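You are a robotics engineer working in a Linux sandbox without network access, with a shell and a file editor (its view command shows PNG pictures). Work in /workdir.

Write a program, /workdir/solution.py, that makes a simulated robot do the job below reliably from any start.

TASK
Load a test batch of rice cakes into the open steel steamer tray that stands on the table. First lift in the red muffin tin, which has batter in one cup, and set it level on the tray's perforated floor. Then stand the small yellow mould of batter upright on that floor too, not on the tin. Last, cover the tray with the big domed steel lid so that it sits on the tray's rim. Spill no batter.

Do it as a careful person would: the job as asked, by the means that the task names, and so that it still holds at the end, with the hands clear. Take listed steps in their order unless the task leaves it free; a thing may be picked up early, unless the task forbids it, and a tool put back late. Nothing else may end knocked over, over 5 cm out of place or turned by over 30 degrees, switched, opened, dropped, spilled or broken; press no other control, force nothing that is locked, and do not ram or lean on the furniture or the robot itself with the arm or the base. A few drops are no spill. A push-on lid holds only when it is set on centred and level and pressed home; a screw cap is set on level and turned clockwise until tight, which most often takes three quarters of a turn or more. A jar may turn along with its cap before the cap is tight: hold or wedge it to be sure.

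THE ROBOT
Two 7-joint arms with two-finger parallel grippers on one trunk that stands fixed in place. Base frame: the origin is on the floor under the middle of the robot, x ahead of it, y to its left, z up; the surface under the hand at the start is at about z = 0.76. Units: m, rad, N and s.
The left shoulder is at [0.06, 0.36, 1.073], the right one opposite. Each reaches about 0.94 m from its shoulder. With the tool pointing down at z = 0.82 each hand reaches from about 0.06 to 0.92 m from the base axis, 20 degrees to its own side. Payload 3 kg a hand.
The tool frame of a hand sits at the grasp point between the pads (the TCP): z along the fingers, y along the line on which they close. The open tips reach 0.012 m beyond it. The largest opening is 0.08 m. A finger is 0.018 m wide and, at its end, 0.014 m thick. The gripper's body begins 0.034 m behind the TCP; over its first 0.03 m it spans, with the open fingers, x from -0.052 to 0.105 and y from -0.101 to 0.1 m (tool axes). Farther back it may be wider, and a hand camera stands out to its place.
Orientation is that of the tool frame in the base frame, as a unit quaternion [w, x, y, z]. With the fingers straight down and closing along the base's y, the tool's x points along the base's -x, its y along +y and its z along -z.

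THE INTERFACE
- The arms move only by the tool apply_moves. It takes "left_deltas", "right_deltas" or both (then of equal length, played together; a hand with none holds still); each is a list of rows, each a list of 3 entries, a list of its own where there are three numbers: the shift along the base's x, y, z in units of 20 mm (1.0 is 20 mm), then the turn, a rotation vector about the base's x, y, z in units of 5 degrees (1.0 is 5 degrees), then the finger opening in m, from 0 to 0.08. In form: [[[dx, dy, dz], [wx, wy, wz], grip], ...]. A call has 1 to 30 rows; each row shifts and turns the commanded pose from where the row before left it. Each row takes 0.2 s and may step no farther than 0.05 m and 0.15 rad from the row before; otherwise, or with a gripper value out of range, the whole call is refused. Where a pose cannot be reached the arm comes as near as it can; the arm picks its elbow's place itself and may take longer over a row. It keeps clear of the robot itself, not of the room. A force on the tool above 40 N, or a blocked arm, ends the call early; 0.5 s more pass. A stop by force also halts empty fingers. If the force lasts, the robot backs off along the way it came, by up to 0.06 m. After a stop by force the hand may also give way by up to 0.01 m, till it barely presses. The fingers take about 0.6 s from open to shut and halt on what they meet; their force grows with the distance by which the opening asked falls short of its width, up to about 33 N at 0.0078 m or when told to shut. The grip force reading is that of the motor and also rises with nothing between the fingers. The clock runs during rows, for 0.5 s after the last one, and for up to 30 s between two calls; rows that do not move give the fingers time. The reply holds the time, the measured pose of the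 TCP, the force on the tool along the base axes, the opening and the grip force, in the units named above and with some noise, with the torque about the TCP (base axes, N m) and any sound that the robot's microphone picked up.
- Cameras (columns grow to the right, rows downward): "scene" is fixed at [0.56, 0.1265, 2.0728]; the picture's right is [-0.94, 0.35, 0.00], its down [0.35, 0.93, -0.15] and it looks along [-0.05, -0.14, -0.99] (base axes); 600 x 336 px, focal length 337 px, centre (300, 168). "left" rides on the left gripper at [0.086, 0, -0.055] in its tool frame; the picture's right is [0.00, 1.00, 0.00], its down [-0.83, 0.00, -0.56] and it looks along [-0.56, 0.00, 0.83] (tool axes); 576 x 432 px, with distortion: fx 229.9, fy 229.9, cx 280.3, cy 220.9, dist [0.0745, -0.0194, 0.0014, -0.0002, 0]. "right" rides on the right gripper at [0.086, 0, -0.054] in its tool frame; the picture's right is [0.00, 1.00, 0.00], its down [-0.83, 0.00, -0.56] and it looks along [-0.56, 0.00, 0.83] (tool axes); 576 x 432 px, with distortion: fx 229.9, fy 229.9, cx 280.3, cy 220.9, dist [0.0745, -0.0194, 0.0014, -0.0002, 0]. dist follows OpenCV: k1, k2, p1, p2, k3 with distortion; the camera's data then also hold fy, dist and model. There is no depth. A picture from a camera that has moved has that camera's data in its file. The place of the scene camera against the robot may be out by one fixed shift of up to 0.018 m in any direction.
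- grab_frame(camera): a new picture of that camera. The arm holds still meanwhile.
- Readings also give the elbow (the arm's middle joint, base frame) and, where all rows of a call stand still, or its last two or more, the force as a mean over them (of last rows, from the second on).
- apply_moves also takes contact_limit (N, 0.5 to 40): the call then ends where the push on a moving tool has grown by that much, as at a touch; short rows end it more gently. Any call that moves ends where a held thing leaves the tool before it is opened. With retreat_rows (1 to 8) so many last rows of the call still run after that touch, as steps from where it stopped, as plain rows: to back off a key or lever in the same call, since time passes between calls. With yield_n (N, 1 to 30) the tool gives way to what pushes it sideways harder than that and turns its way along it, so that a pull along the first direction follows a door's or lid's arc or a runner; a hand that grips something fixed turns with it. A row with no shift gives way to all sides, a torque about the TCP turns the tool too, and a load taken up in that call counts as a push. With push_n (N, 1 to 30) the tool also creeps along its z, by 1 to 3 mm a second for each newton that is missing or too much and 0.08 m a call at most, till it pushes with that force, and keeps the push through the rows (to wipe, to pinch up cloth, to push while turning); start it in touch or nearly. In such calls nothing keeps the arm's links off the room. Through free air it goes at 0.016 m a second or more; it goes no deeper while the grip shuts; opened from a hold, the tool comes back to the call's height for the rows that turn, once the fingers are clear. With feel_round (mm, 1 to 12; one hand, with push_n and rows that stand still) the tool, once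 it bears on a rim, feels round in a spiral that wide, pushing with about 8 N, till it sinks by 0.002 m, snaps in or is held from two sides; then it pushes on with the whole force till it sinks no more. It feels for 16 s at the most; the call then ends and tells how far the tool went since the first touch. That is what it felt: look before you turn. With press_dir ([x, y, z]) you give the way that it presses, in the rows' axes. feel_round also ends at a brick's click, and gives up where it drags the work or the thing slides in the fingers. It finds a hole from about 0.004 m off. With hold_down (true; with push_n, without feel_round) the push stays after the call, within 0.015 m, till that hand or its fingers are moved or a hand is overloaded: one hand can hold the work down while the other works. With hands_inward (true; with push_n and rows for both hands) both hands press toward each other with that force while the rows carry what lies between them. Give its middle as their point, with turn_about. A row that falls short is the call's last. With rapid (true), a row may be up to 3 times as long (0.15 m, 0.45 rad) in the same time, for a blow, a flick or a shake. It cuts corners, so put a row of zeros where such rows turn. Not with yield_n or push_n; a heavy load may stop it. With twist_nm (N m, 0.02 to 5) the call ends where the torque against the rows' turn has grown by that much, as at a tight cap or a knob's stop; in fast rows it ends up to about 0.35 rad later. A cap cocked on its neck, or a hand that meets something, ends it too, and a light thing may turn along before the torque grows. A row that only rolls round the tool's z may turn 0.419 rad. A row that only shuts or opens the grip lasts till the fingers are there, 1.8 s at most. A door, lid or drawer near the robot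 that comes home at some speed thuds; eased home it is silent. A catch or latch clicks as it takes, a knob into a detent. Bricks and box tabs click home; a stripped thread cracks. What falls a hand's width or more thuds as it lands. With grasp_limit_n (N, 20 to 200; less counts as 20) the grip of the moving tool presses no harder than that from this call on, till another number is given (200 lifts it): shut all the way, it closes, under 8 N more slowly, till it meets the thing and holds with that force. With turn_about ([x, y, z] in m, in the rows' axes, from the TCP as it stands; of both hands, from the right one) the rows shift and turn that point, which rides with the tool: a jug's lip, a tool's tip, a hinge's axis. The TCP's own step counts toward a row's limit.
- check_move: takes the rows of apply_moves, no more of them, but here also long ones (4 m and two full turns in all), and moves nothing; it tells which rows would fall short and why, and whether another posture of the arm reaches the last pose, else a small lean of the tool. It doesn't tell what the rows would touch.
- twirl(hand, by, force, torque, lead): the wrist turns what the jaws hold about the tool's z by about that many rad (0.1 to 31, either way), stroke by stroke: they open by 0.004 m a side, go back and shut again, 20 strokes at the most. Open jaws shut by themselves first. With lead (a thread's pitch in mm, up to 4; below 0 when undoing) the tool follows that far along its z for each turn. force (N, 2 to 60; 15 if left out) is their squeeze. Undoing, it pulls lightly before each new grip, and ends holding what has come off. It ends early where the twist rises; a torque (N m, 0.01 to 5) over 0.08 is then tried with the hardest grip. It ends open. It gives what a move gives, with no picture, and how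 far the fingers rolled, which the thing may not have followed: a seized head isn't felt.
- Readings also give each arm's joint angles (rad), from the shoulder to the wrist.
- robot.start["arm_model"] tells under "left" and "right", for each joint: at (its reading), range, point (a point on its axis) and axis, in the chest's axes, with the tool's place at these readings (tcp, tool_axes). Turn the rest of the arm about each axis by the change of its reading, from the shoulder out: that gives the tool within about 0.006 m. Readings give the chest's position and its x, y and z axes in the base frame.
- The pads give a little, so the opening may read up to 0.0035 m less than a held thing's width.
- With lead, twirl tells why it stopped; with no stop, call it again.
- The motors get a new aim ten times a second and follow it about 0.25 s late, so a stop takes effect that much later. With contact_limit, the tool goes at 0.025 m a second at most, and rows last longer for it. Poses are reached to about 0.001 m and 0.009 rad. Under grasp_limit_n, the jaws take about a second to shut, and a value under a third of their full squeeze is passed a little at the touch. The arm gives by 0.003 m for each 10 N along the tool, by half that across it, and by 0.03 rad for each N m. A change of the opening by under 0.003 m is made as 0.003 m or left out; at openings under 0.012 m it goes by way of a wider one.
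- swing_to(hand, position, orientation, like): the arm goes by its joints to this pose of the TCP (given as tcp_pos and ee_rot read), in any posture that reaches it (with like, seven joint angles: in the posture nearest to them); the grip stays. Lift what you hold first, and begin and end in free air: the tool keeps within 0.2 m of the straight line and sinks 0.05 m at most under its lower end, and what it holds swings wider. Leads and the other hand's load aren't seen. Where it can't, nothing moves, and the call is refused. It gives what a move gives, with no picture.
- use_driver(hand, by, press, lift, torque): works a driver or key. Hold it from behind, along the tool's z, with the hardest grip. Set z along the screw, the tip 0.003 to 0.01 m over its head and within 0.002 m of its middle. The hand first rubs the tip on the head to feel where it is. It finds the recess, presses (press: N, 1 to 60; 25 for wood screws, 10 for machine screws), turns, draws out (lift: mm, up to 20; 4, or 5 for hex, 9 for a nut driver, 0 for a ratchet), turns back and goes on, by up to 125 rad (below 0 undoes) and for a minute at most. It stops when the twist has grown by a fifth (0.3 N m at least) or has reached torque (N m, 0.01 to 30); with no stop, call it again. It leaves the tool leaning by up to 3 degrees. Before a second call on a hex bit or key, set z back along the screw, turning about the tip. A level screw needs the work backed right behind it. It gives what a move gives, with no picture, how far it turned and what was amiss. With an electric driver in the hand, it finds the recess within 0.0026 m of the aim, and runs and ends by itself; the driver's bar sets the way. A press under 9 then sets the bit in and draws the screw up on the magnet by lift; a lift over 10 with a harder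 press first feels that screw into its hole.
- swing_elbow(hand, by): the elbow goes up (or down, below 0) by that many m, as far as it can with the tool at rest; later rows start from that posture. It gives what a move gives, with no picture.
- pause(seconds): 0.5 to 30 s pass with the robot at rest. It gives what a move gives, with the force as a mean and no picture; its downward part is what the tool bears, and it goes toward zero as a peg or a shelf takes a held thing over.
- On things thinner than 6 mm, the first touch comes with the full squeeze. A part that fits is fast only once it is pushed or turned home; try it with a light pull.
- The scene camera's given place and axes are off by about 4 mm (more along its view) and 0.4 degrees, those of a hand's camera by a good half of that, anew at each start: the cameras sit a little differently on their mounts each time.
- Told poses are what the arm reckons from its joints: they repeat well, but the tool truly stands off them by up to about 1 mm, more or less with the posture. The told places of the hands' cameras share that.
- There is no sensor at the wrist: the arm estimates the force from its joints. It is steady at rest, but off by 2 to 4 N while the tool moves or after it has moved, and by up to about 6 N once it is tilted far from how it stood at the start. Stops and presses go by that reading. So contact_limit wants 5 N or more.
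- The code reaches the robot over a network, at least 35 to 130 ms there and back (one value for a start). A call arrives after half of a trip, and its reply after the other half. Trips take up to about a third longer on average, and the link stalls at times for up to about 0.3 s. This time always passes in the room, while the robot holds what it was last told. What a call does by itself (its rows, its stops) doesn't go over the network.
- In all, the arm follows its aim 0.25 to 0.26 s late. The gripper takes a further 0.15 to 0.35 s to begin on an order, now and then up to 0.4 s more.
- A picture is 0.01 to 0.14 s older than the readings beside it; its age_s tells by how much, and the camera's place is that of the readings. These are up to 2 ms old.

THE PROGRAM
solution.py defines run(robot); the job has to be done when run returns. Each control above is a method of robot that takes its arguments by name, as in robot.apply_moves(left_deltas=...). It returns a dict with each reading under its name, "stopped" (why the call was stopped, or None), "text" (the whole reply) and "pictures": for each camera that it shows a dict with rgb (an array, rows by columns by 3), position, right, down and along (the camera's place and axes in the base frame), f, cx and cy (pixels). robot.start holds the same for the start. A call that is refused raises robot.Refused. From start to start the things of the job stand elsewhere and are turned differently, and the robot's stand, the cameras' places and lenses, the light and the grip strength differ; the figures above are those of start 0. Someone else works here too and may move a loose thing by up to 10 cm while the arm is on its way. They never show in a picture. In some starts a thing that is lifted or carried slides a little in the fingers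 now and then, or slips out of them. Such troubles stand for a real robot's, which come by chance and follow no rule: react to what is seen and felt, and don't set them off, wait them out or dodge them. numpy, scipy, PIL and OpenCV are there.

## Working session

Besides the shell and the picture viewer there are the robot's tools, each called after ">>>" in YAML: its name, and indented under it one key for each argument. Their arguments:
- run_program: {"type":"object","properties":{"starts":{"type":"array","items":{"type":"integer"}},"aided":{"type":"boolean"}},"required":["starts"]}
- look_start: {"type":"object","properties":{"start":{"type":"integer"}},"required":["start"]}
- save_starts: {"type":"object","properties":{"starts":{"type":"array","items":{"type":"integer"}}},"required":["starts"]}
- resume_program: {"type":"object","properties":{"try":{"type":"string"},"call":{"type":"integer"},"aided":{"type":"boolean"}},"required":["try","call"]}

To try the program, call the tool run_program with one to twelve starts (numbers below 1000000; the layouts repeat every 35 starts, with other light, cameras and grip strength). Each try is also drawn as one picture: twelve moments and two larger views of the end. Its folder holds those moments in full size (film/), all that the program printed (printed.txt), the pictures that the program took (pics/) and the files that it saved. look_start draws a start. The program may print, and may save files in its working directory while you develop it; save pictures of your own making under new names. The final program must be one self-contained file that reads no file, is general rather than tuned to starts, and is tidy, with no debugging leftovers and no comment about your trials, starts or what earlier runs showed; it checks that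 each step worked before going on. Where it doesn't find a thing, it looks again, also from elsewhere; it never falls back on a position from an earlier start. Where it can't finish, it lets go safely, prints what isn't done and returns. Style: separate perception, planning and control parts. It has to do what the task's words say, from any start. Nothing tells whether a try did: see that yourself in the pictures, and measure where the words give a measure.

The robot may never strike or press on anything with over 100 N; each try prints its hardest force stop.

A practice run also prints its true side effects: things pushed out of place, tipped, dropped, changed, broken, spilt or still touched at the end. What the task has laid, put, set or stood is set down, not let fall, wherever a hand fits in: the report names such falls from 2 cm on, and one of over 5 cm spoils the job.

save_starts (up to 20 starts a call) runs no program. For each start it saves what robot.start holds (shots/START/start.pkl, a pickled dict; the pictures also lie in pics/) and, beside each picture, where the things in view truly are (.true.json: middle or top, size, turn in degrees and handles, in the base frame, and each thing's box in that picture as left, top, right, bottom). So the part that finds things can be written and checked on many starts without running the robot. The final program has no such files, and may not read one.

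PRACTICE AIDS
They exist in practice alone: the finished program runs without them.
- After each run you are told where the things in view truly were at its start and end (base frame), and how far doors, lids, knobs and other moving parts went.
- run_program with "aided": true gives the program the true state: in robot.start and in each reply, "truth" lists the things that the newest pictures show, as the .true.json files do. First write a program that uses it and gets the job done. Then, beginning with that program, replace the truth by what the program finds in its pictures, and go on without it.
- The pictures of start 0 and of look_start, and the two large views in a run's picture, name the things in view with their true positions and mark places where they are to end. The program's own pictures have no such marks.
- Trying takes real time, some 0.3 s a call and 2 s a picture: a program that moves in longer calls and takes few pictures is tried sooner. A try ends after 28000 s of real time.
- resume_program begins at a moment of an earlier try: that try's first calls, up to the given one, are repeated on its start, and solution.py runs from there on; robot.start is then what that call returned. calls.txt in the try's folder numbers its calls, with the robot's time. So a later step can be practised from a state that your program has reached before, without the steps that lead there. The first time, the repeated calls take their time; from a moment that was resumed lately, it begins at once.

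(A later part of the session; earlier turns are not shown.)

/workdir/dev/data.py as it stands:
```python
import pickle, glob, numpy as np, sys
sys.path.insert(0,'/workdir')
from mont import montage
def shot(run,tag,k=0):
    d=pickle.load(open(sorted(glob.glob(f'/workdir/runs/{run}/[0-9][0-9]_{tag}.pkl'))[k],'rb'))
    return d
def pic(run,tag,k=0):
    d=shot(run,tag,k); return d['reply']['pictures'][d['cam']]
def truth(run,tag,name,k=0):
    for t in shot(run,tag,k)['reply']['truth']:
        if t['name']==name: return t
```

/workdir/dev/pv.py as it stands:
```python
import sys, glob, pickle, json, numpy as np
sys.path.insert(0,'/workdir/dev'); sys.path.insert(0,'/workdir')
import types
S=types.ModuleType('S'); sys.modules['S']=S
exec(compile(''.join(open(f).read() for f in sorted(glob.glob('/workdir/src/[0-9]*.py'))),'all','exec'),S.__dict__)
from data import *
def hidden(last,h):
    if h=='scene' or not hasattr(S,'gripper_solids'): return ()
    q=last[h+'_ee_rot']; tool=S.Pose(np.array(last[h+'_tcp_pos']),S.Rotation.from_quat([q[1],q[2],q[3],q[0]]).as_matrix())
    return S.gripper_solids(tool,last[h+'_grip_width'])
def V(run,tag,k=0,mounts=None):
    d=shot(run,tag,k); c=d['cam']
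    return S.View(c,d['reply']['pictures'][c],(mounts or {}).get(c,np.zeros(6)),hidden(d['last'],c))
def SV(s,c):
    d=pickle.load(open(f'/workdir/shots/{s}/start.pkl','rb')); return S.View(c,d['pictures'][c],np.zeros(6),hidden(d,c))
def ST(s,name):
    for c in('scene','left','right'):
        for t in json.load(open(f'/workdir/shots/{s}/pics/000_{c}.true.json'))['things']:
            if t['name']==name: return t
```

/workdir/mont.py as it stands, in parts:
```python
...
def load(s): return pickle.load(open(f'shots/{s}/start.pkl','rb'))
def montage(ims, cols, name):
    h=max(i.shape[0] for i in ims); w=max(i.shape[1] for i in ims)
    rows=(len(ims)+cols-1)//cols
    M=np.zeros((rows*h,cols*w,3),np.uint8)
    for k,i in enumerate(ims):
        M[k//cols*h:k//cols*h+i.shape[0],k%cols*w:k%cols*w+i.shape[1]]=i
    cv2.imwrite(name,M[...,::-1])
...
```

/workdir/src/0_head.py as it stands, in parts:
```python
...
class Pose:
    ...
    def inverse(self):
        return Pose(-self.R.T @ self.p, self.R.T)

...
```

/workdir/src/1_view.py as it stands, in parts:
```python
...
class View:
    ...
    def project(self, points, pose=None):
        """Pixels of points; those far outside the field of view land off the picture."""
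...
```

View /workdir/pics/a.png

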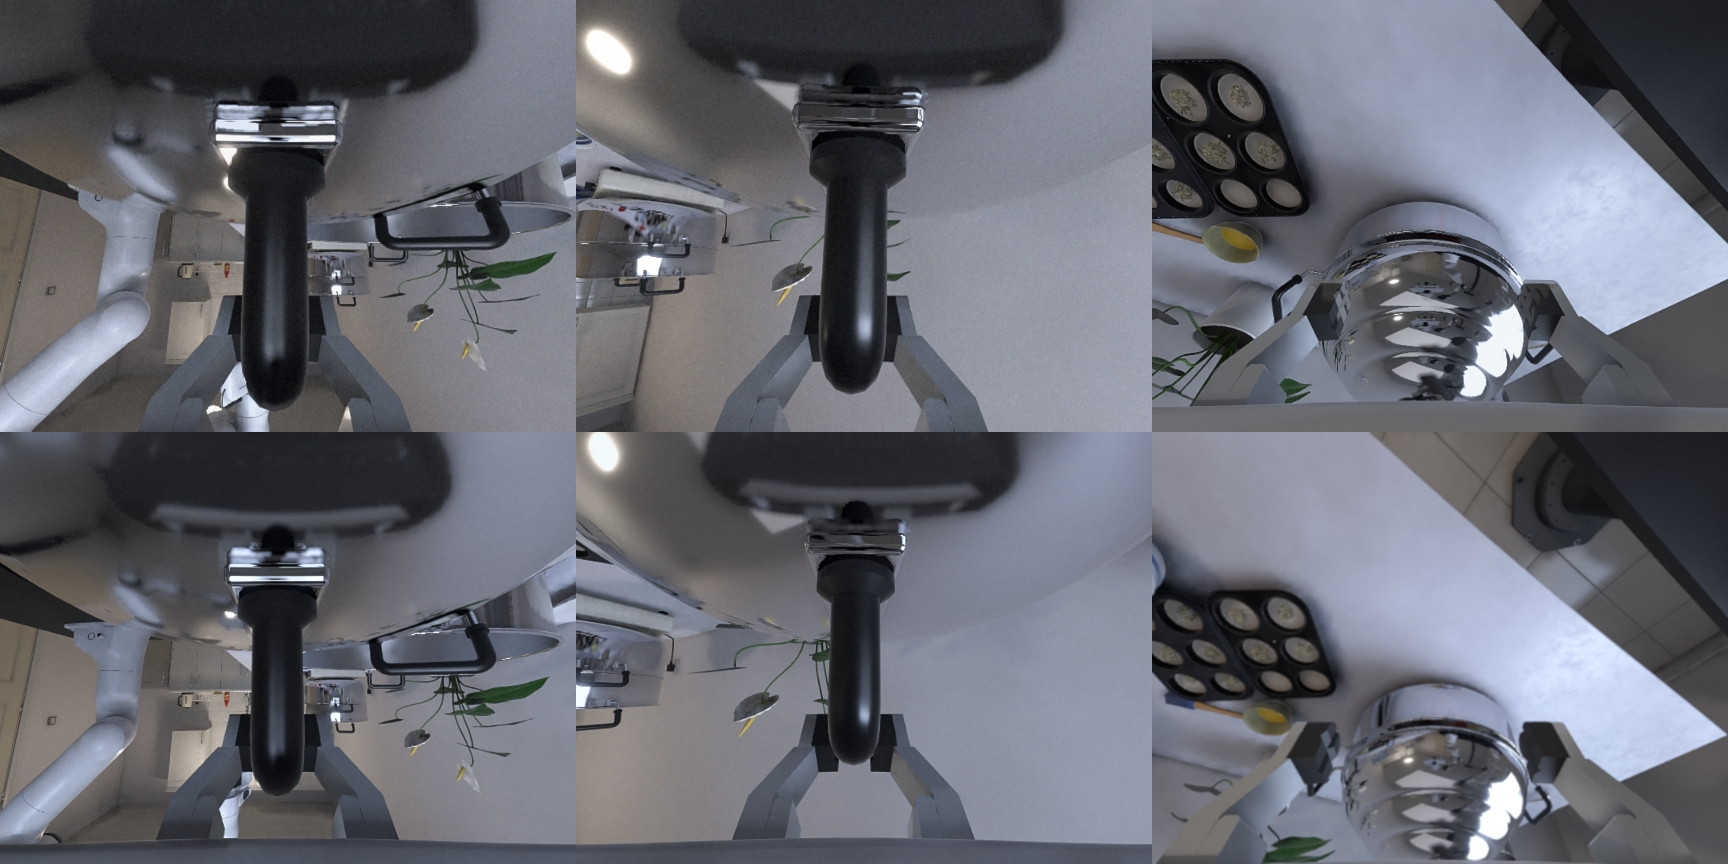

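```bash
cd /workdir/dev && ls ../runs/005_start0/*.pkl ../runs/006_start0/*.pkl | xargs -n1 basename | tr '\n' ' '; python - <<'EOF'
from pv import *
import cv2
for s in range(0,35,4):
    d=pickle.load(open(f'/workdir/shots/{s}/start.pkl','rb'))
    o=[]
    for h in('left','right'):
        q=d[h+'_ee_rot']; tool=S.Pose(np.array(d[h+'_tcp_pos']),S.Rotation.from_quat([q[1],q[2],q[3],q[0]]).as_matrix())
        v=SV(s,h); m=tool.inverse()@v.told; o.append((np.round(m.p*1000,1),np.round(m.R[:,2],3),v.focal[0]))
    print(s,o)
ims=[]
for r in ['008_start27','008_start24']:
    for t in ['lidView0','lidView1','lidPre']:
        v=V(r,t); h=np.array(truth(r,t,'steamer lid')['handles'][0]); u,w=np.int32(v.project(h-[0,0,0.02]))
        im=np.uint8(np.clip(255*(v.rgb/255)**0.7,0,255))[max(w-72,0):w+72,u-96:u+96]; ims.append(cv2.resize(im,None,fx=3,fy=3,interpolation=cv2.INTER_CUBIC)[::-1,::-1])
montage(ims,3,'/workdir/pics/a.png')
EOF
```

```text
l0.pkl l1.pkl l2.pkl l3.pkl l4.pkl r0.pkl r1.pkl r2.pkl s0.pkl l0.pkl l4.pkl lend.pkl r0.pkl r4.pkl rend.pkl 0 [(array([ 85.7,   0.3, -54.3]), array([-0.562,  0.   ,  0.827]), np.float64(229.9)), (array([ 85.5,   0.5, -53.6]), array([-0.562,  0.001,  0.827]), np.float64(229.9))]
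4 [(array([ 85.5,   0.3, -54.5]), array([-0.562, -0.   ,  0.827]), np.float64(229.9)), (array([ 85.3,   0.6, -53.4]), array([-0.563,  0.001,  0.826]), np.float64(229.9))]
8 [(array([ 85.4,   0.2, -54.3]), array([-0.562, -0.001,  0.827]), np.float64(229.9)), (array([ 85.6,   0.3, -53.6]), array([-0.562,  0.   ,  0.827]), np.float64(229.9))]
12 [(array([ 85.4,   0. , -54.4]), array([-0.562,  0.001,  0.827]), np.float64(229.9)), (array([ 85.4,   0.1, -53.8]), array([-0.561,  0.002,  0.827]), np.float64(229.9))]
16 [(array([ 85.4,   0. , -54.4]), array([-0.563,  0.   ,  0.827]), np.float64(229.9)), (array([ 85.2,  -0.3, -53.7]), array([-0.562, -0.   ,  0.827]), np.float64(229.9))]
20 [(array([ 85.3,   0. , -54.5]), array([-0.563, -0.001,  0.827]), np.float64(229.9)), (array([ 85.5,  -0.2, -53.7]), array([-0.562, -0.001,  0.827]), np.float64(229.9))]
24 [(array([ 85.7,   0.2, -54.2]), array([-0.562, -0.001,  0.827]), np.float64(229.9)), (array([ 85.8,   0.2, -53. ]), array([-0.562, -0.001,  0.827]), np.float64(229.9))]
28 [(array([ 85.8,   0.2, -54.3]), array([-0.563, -0.001,  0.826]), np.float64(229.9)), (array([ 86.1,   0.2, -53.7]), array([-0.563, -0.001,  0.826]), np.float64(229.9))]
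32 [(array([ 85.4,  -0.1, -54.2]), array([-0.562, -0.001,  0.827]), np.float64(229.9)), (array([ 85.2,  -0.3, -53.3]), array([-0.562, -0.001,  0.827]), np.float64(229.9))]
```

View /workdir/pics/a.png

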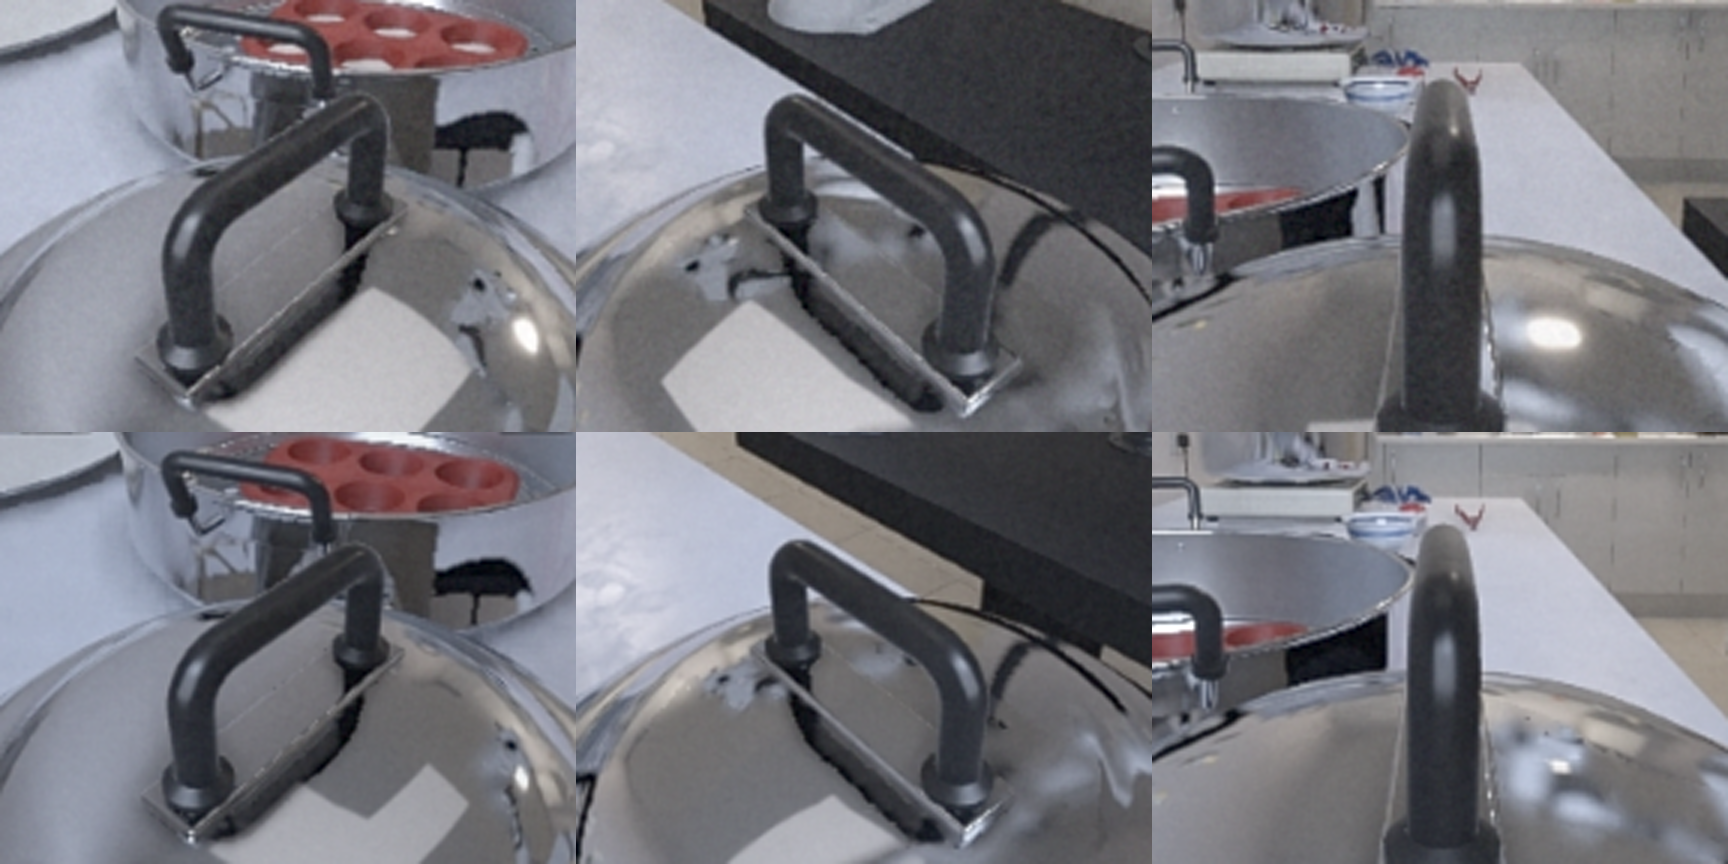

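```bash
cd /workdir/dev && python - <<'EOF'
from pv import *
import cv2
r='008_start27'
ims=[cv2.resize(np.uint8(V(r,t,-1).rgb),None,fx=0.75,fy=0.75,interpolation=cv2.INTER_AREA) for t in ['tinHigh','tinLow','tinGrip','tinOver','tinOverL','tinDone','mouldHigh','mouldLow','mouldGrip','mouldOver','mouldDown','mouldDone']]
montage(ims,4,'/workdir/pics/a.png')
for t in ['tinGrip','tinLift','tinOver','tinDown','tinDone']:
    d=shot(r,t,-1); print(t,d['last']['right_tcp_pos'],d['last']['right_grip_width'],truth(r,t,'spare muffin tin',-1))
EOF
```

```text
tinGrip [0.3573, -0.3778, 0.7796] 0.0294 {'name': 'spare muffin tin', 'centre': [0.357, -0.378, 0.776], 'size': [0.186, 0.268, 0.032], 'yaw': 0.0, 'tilt': 0, 'foot_top_z': [0.76, 0.792]}
tinLift [0.3582, -0.3781, 0.9345] 0.0253 {'name': 'spare muffin tin', 'centre': [0.358, -0.378, 0.922], 'size': [0.186, 0.268, 0.032], 'yaw': 0.0, 'tilt': 0, 'foot_top_z': [0.906, 0.938]}
tinOver [0.7102, -0.2349, 0.9351] 0.0253 {'name': 'spare muffin tin', 'centre': [0.71, -0.235, 0.922], 'size': [0.186, 0.268, 0.032], 'yaw': -76.0, 'tilt': 0, 'foot_top_z': [0.905, 0.939]}
tinDown [0.7106, -0.2365, 0.7922] 0.0252 {'name': 'spare muffin tin', 'centre': [0.71, -0.236, 0.779], 'size': [0.186, 0.268, 0.032], 'yaw': -76.0, 'tilt': 0, 'foot_top_z': [0.763, 0.795]}
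tinDone [0.71, -0.2375, 0.9996] 0.0552 {'name': 'spare muffin tin', 'centre': [0.71, -0.236, 0.779], 'size': [0.186, 0.268, 0.032], 'yaw': -76.0, 'tilt': 0, 'foot_top_z': [0.763, 0.795]}
```

View /workdir/pics/a.png

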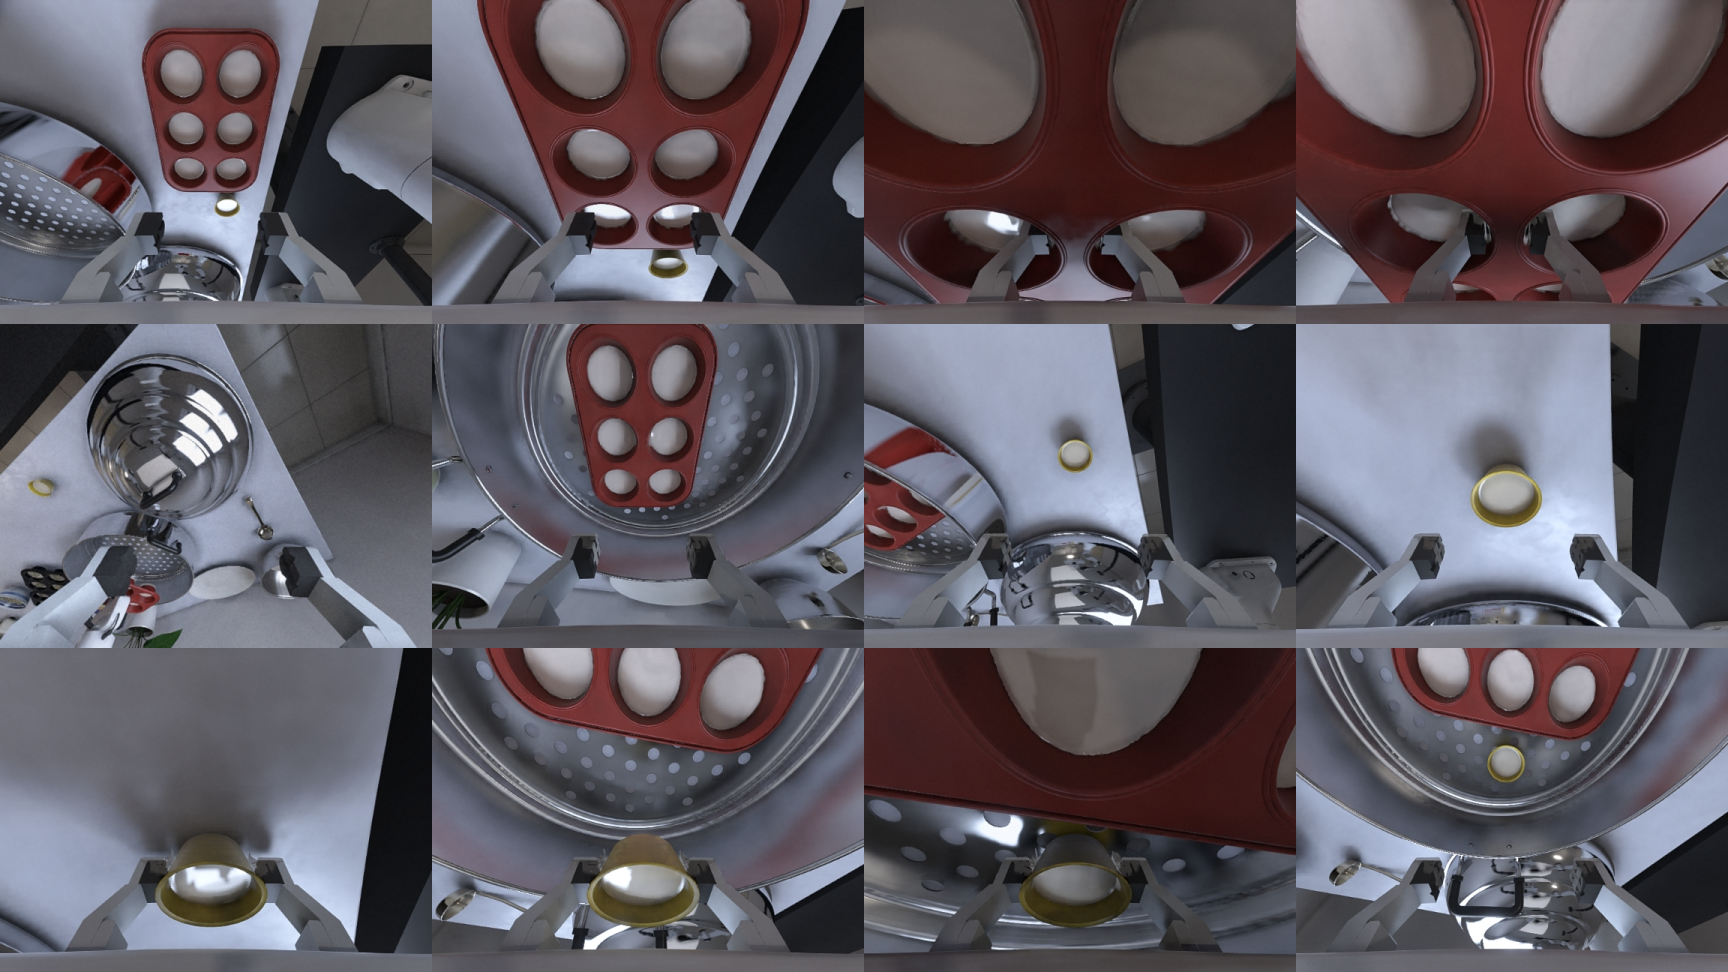

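```bash
cd /workdir/dev && ls ../runs/008_start27 ../runs/008_start27/film | tr '\n' ' '; tail -5 ../runs/008_start27/printed.txt | cut -c1-400; python - <<'EOF'
from pv import *
import cv2
r='008_start27'
L=[(r,'surveyR',0),(r,'trayR1',0),(r,'tinHigh',0),(r,'tinLow',0),(r,'tinGrip',0),(r,'tinLift',0),(r,'tinLost',0),(r,'tinHigh',1),('008_start24','tinHigh',0),('008_start24','tinGrip',0),('008_start24','tinDone',0),('008_start3','tinDone',0)]
ims=[cv2.resize(np.uint8(V(r,t,k).rgb),None,fx=0.6,fy=0.6,interpolation=cv2.INTER_AREA) for r,t,k in L]
montage(ims,4,'/workdir/pics/a.png')
EOF
```

```text
../runs/008_start27: 01_surveyL.pkl 02_surveyR.pkl 03_surveyS.pkl 04_trayL.pkl 05_trayR0.pkl 06_trayR1.pkl 07_tinHigh.pkl 08_tinLow.pkl 09_tinGrip.pkl 10_tinLift.pkl 11_tinLost.pkl 12_tinHigh.pkl 13_tinLow.pkl 14_tinGrip.pkl 15_tinLift.pkl 16_tinOver.pkl 17_tinOverL.pkl 18_tinDown.pkl 19_tinDone.pkl 20_mouldHigh.pkl 21_mouldLow.pkl 22_mouldGrip.pkl 23_mouldLift.pkl 24_mouldOver.pkl 25_mouldDown.pkl 26_mouldDone.pkl 27_parkR.pkl 28_lidView0.pkl 29_lidView1.pkl 30_lidPre.pkl 31_lidOpen.pkl 32_lidGrip.pkl 33_lidLift.pkl 34_lidOver.pkl 35_lidOverR.pkl 36_lidHover.pkl 37_lidHoverR.pkl 38_lidHoverS.pkl 39_lidDown.pkl 40_endPre.pkl 41_endView0.pkl 42_endView1.pkl 43_endR.pkl calls.txt film film.png pics printed.txt solution.py  ../runs/008_start27/film: 00_0s.png 01_11s.png 02_24s.png 03_35s.png 04_49s.png 05_60s.png 06_65s.png 07_77s.png 08_90s.png 09_104s.png 10_112s.png 11_123s.png left 120.2 [ 0.6527 -0.1929  1.1791] err [ 1.4  3.7 -2.6] 0.074 F [2.0, 1.8, -1.9] w 0.0598 0.1 q [ 0.9  0.9 -0.3  0.5  0.   1.4  0.7]
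  SEE endView0 
left 123.3 [ 0.6995 -0.1366  1.1805] err [-10.6  -9.3  -1.2] 0.226 F [-1.1, 0.3, 1.1] w 0.0598 0.1 q [ 0.6  0.9  0.   0.6  0.2  1.4 -0.6]
  SEE endView1 
  SEE endR 
```

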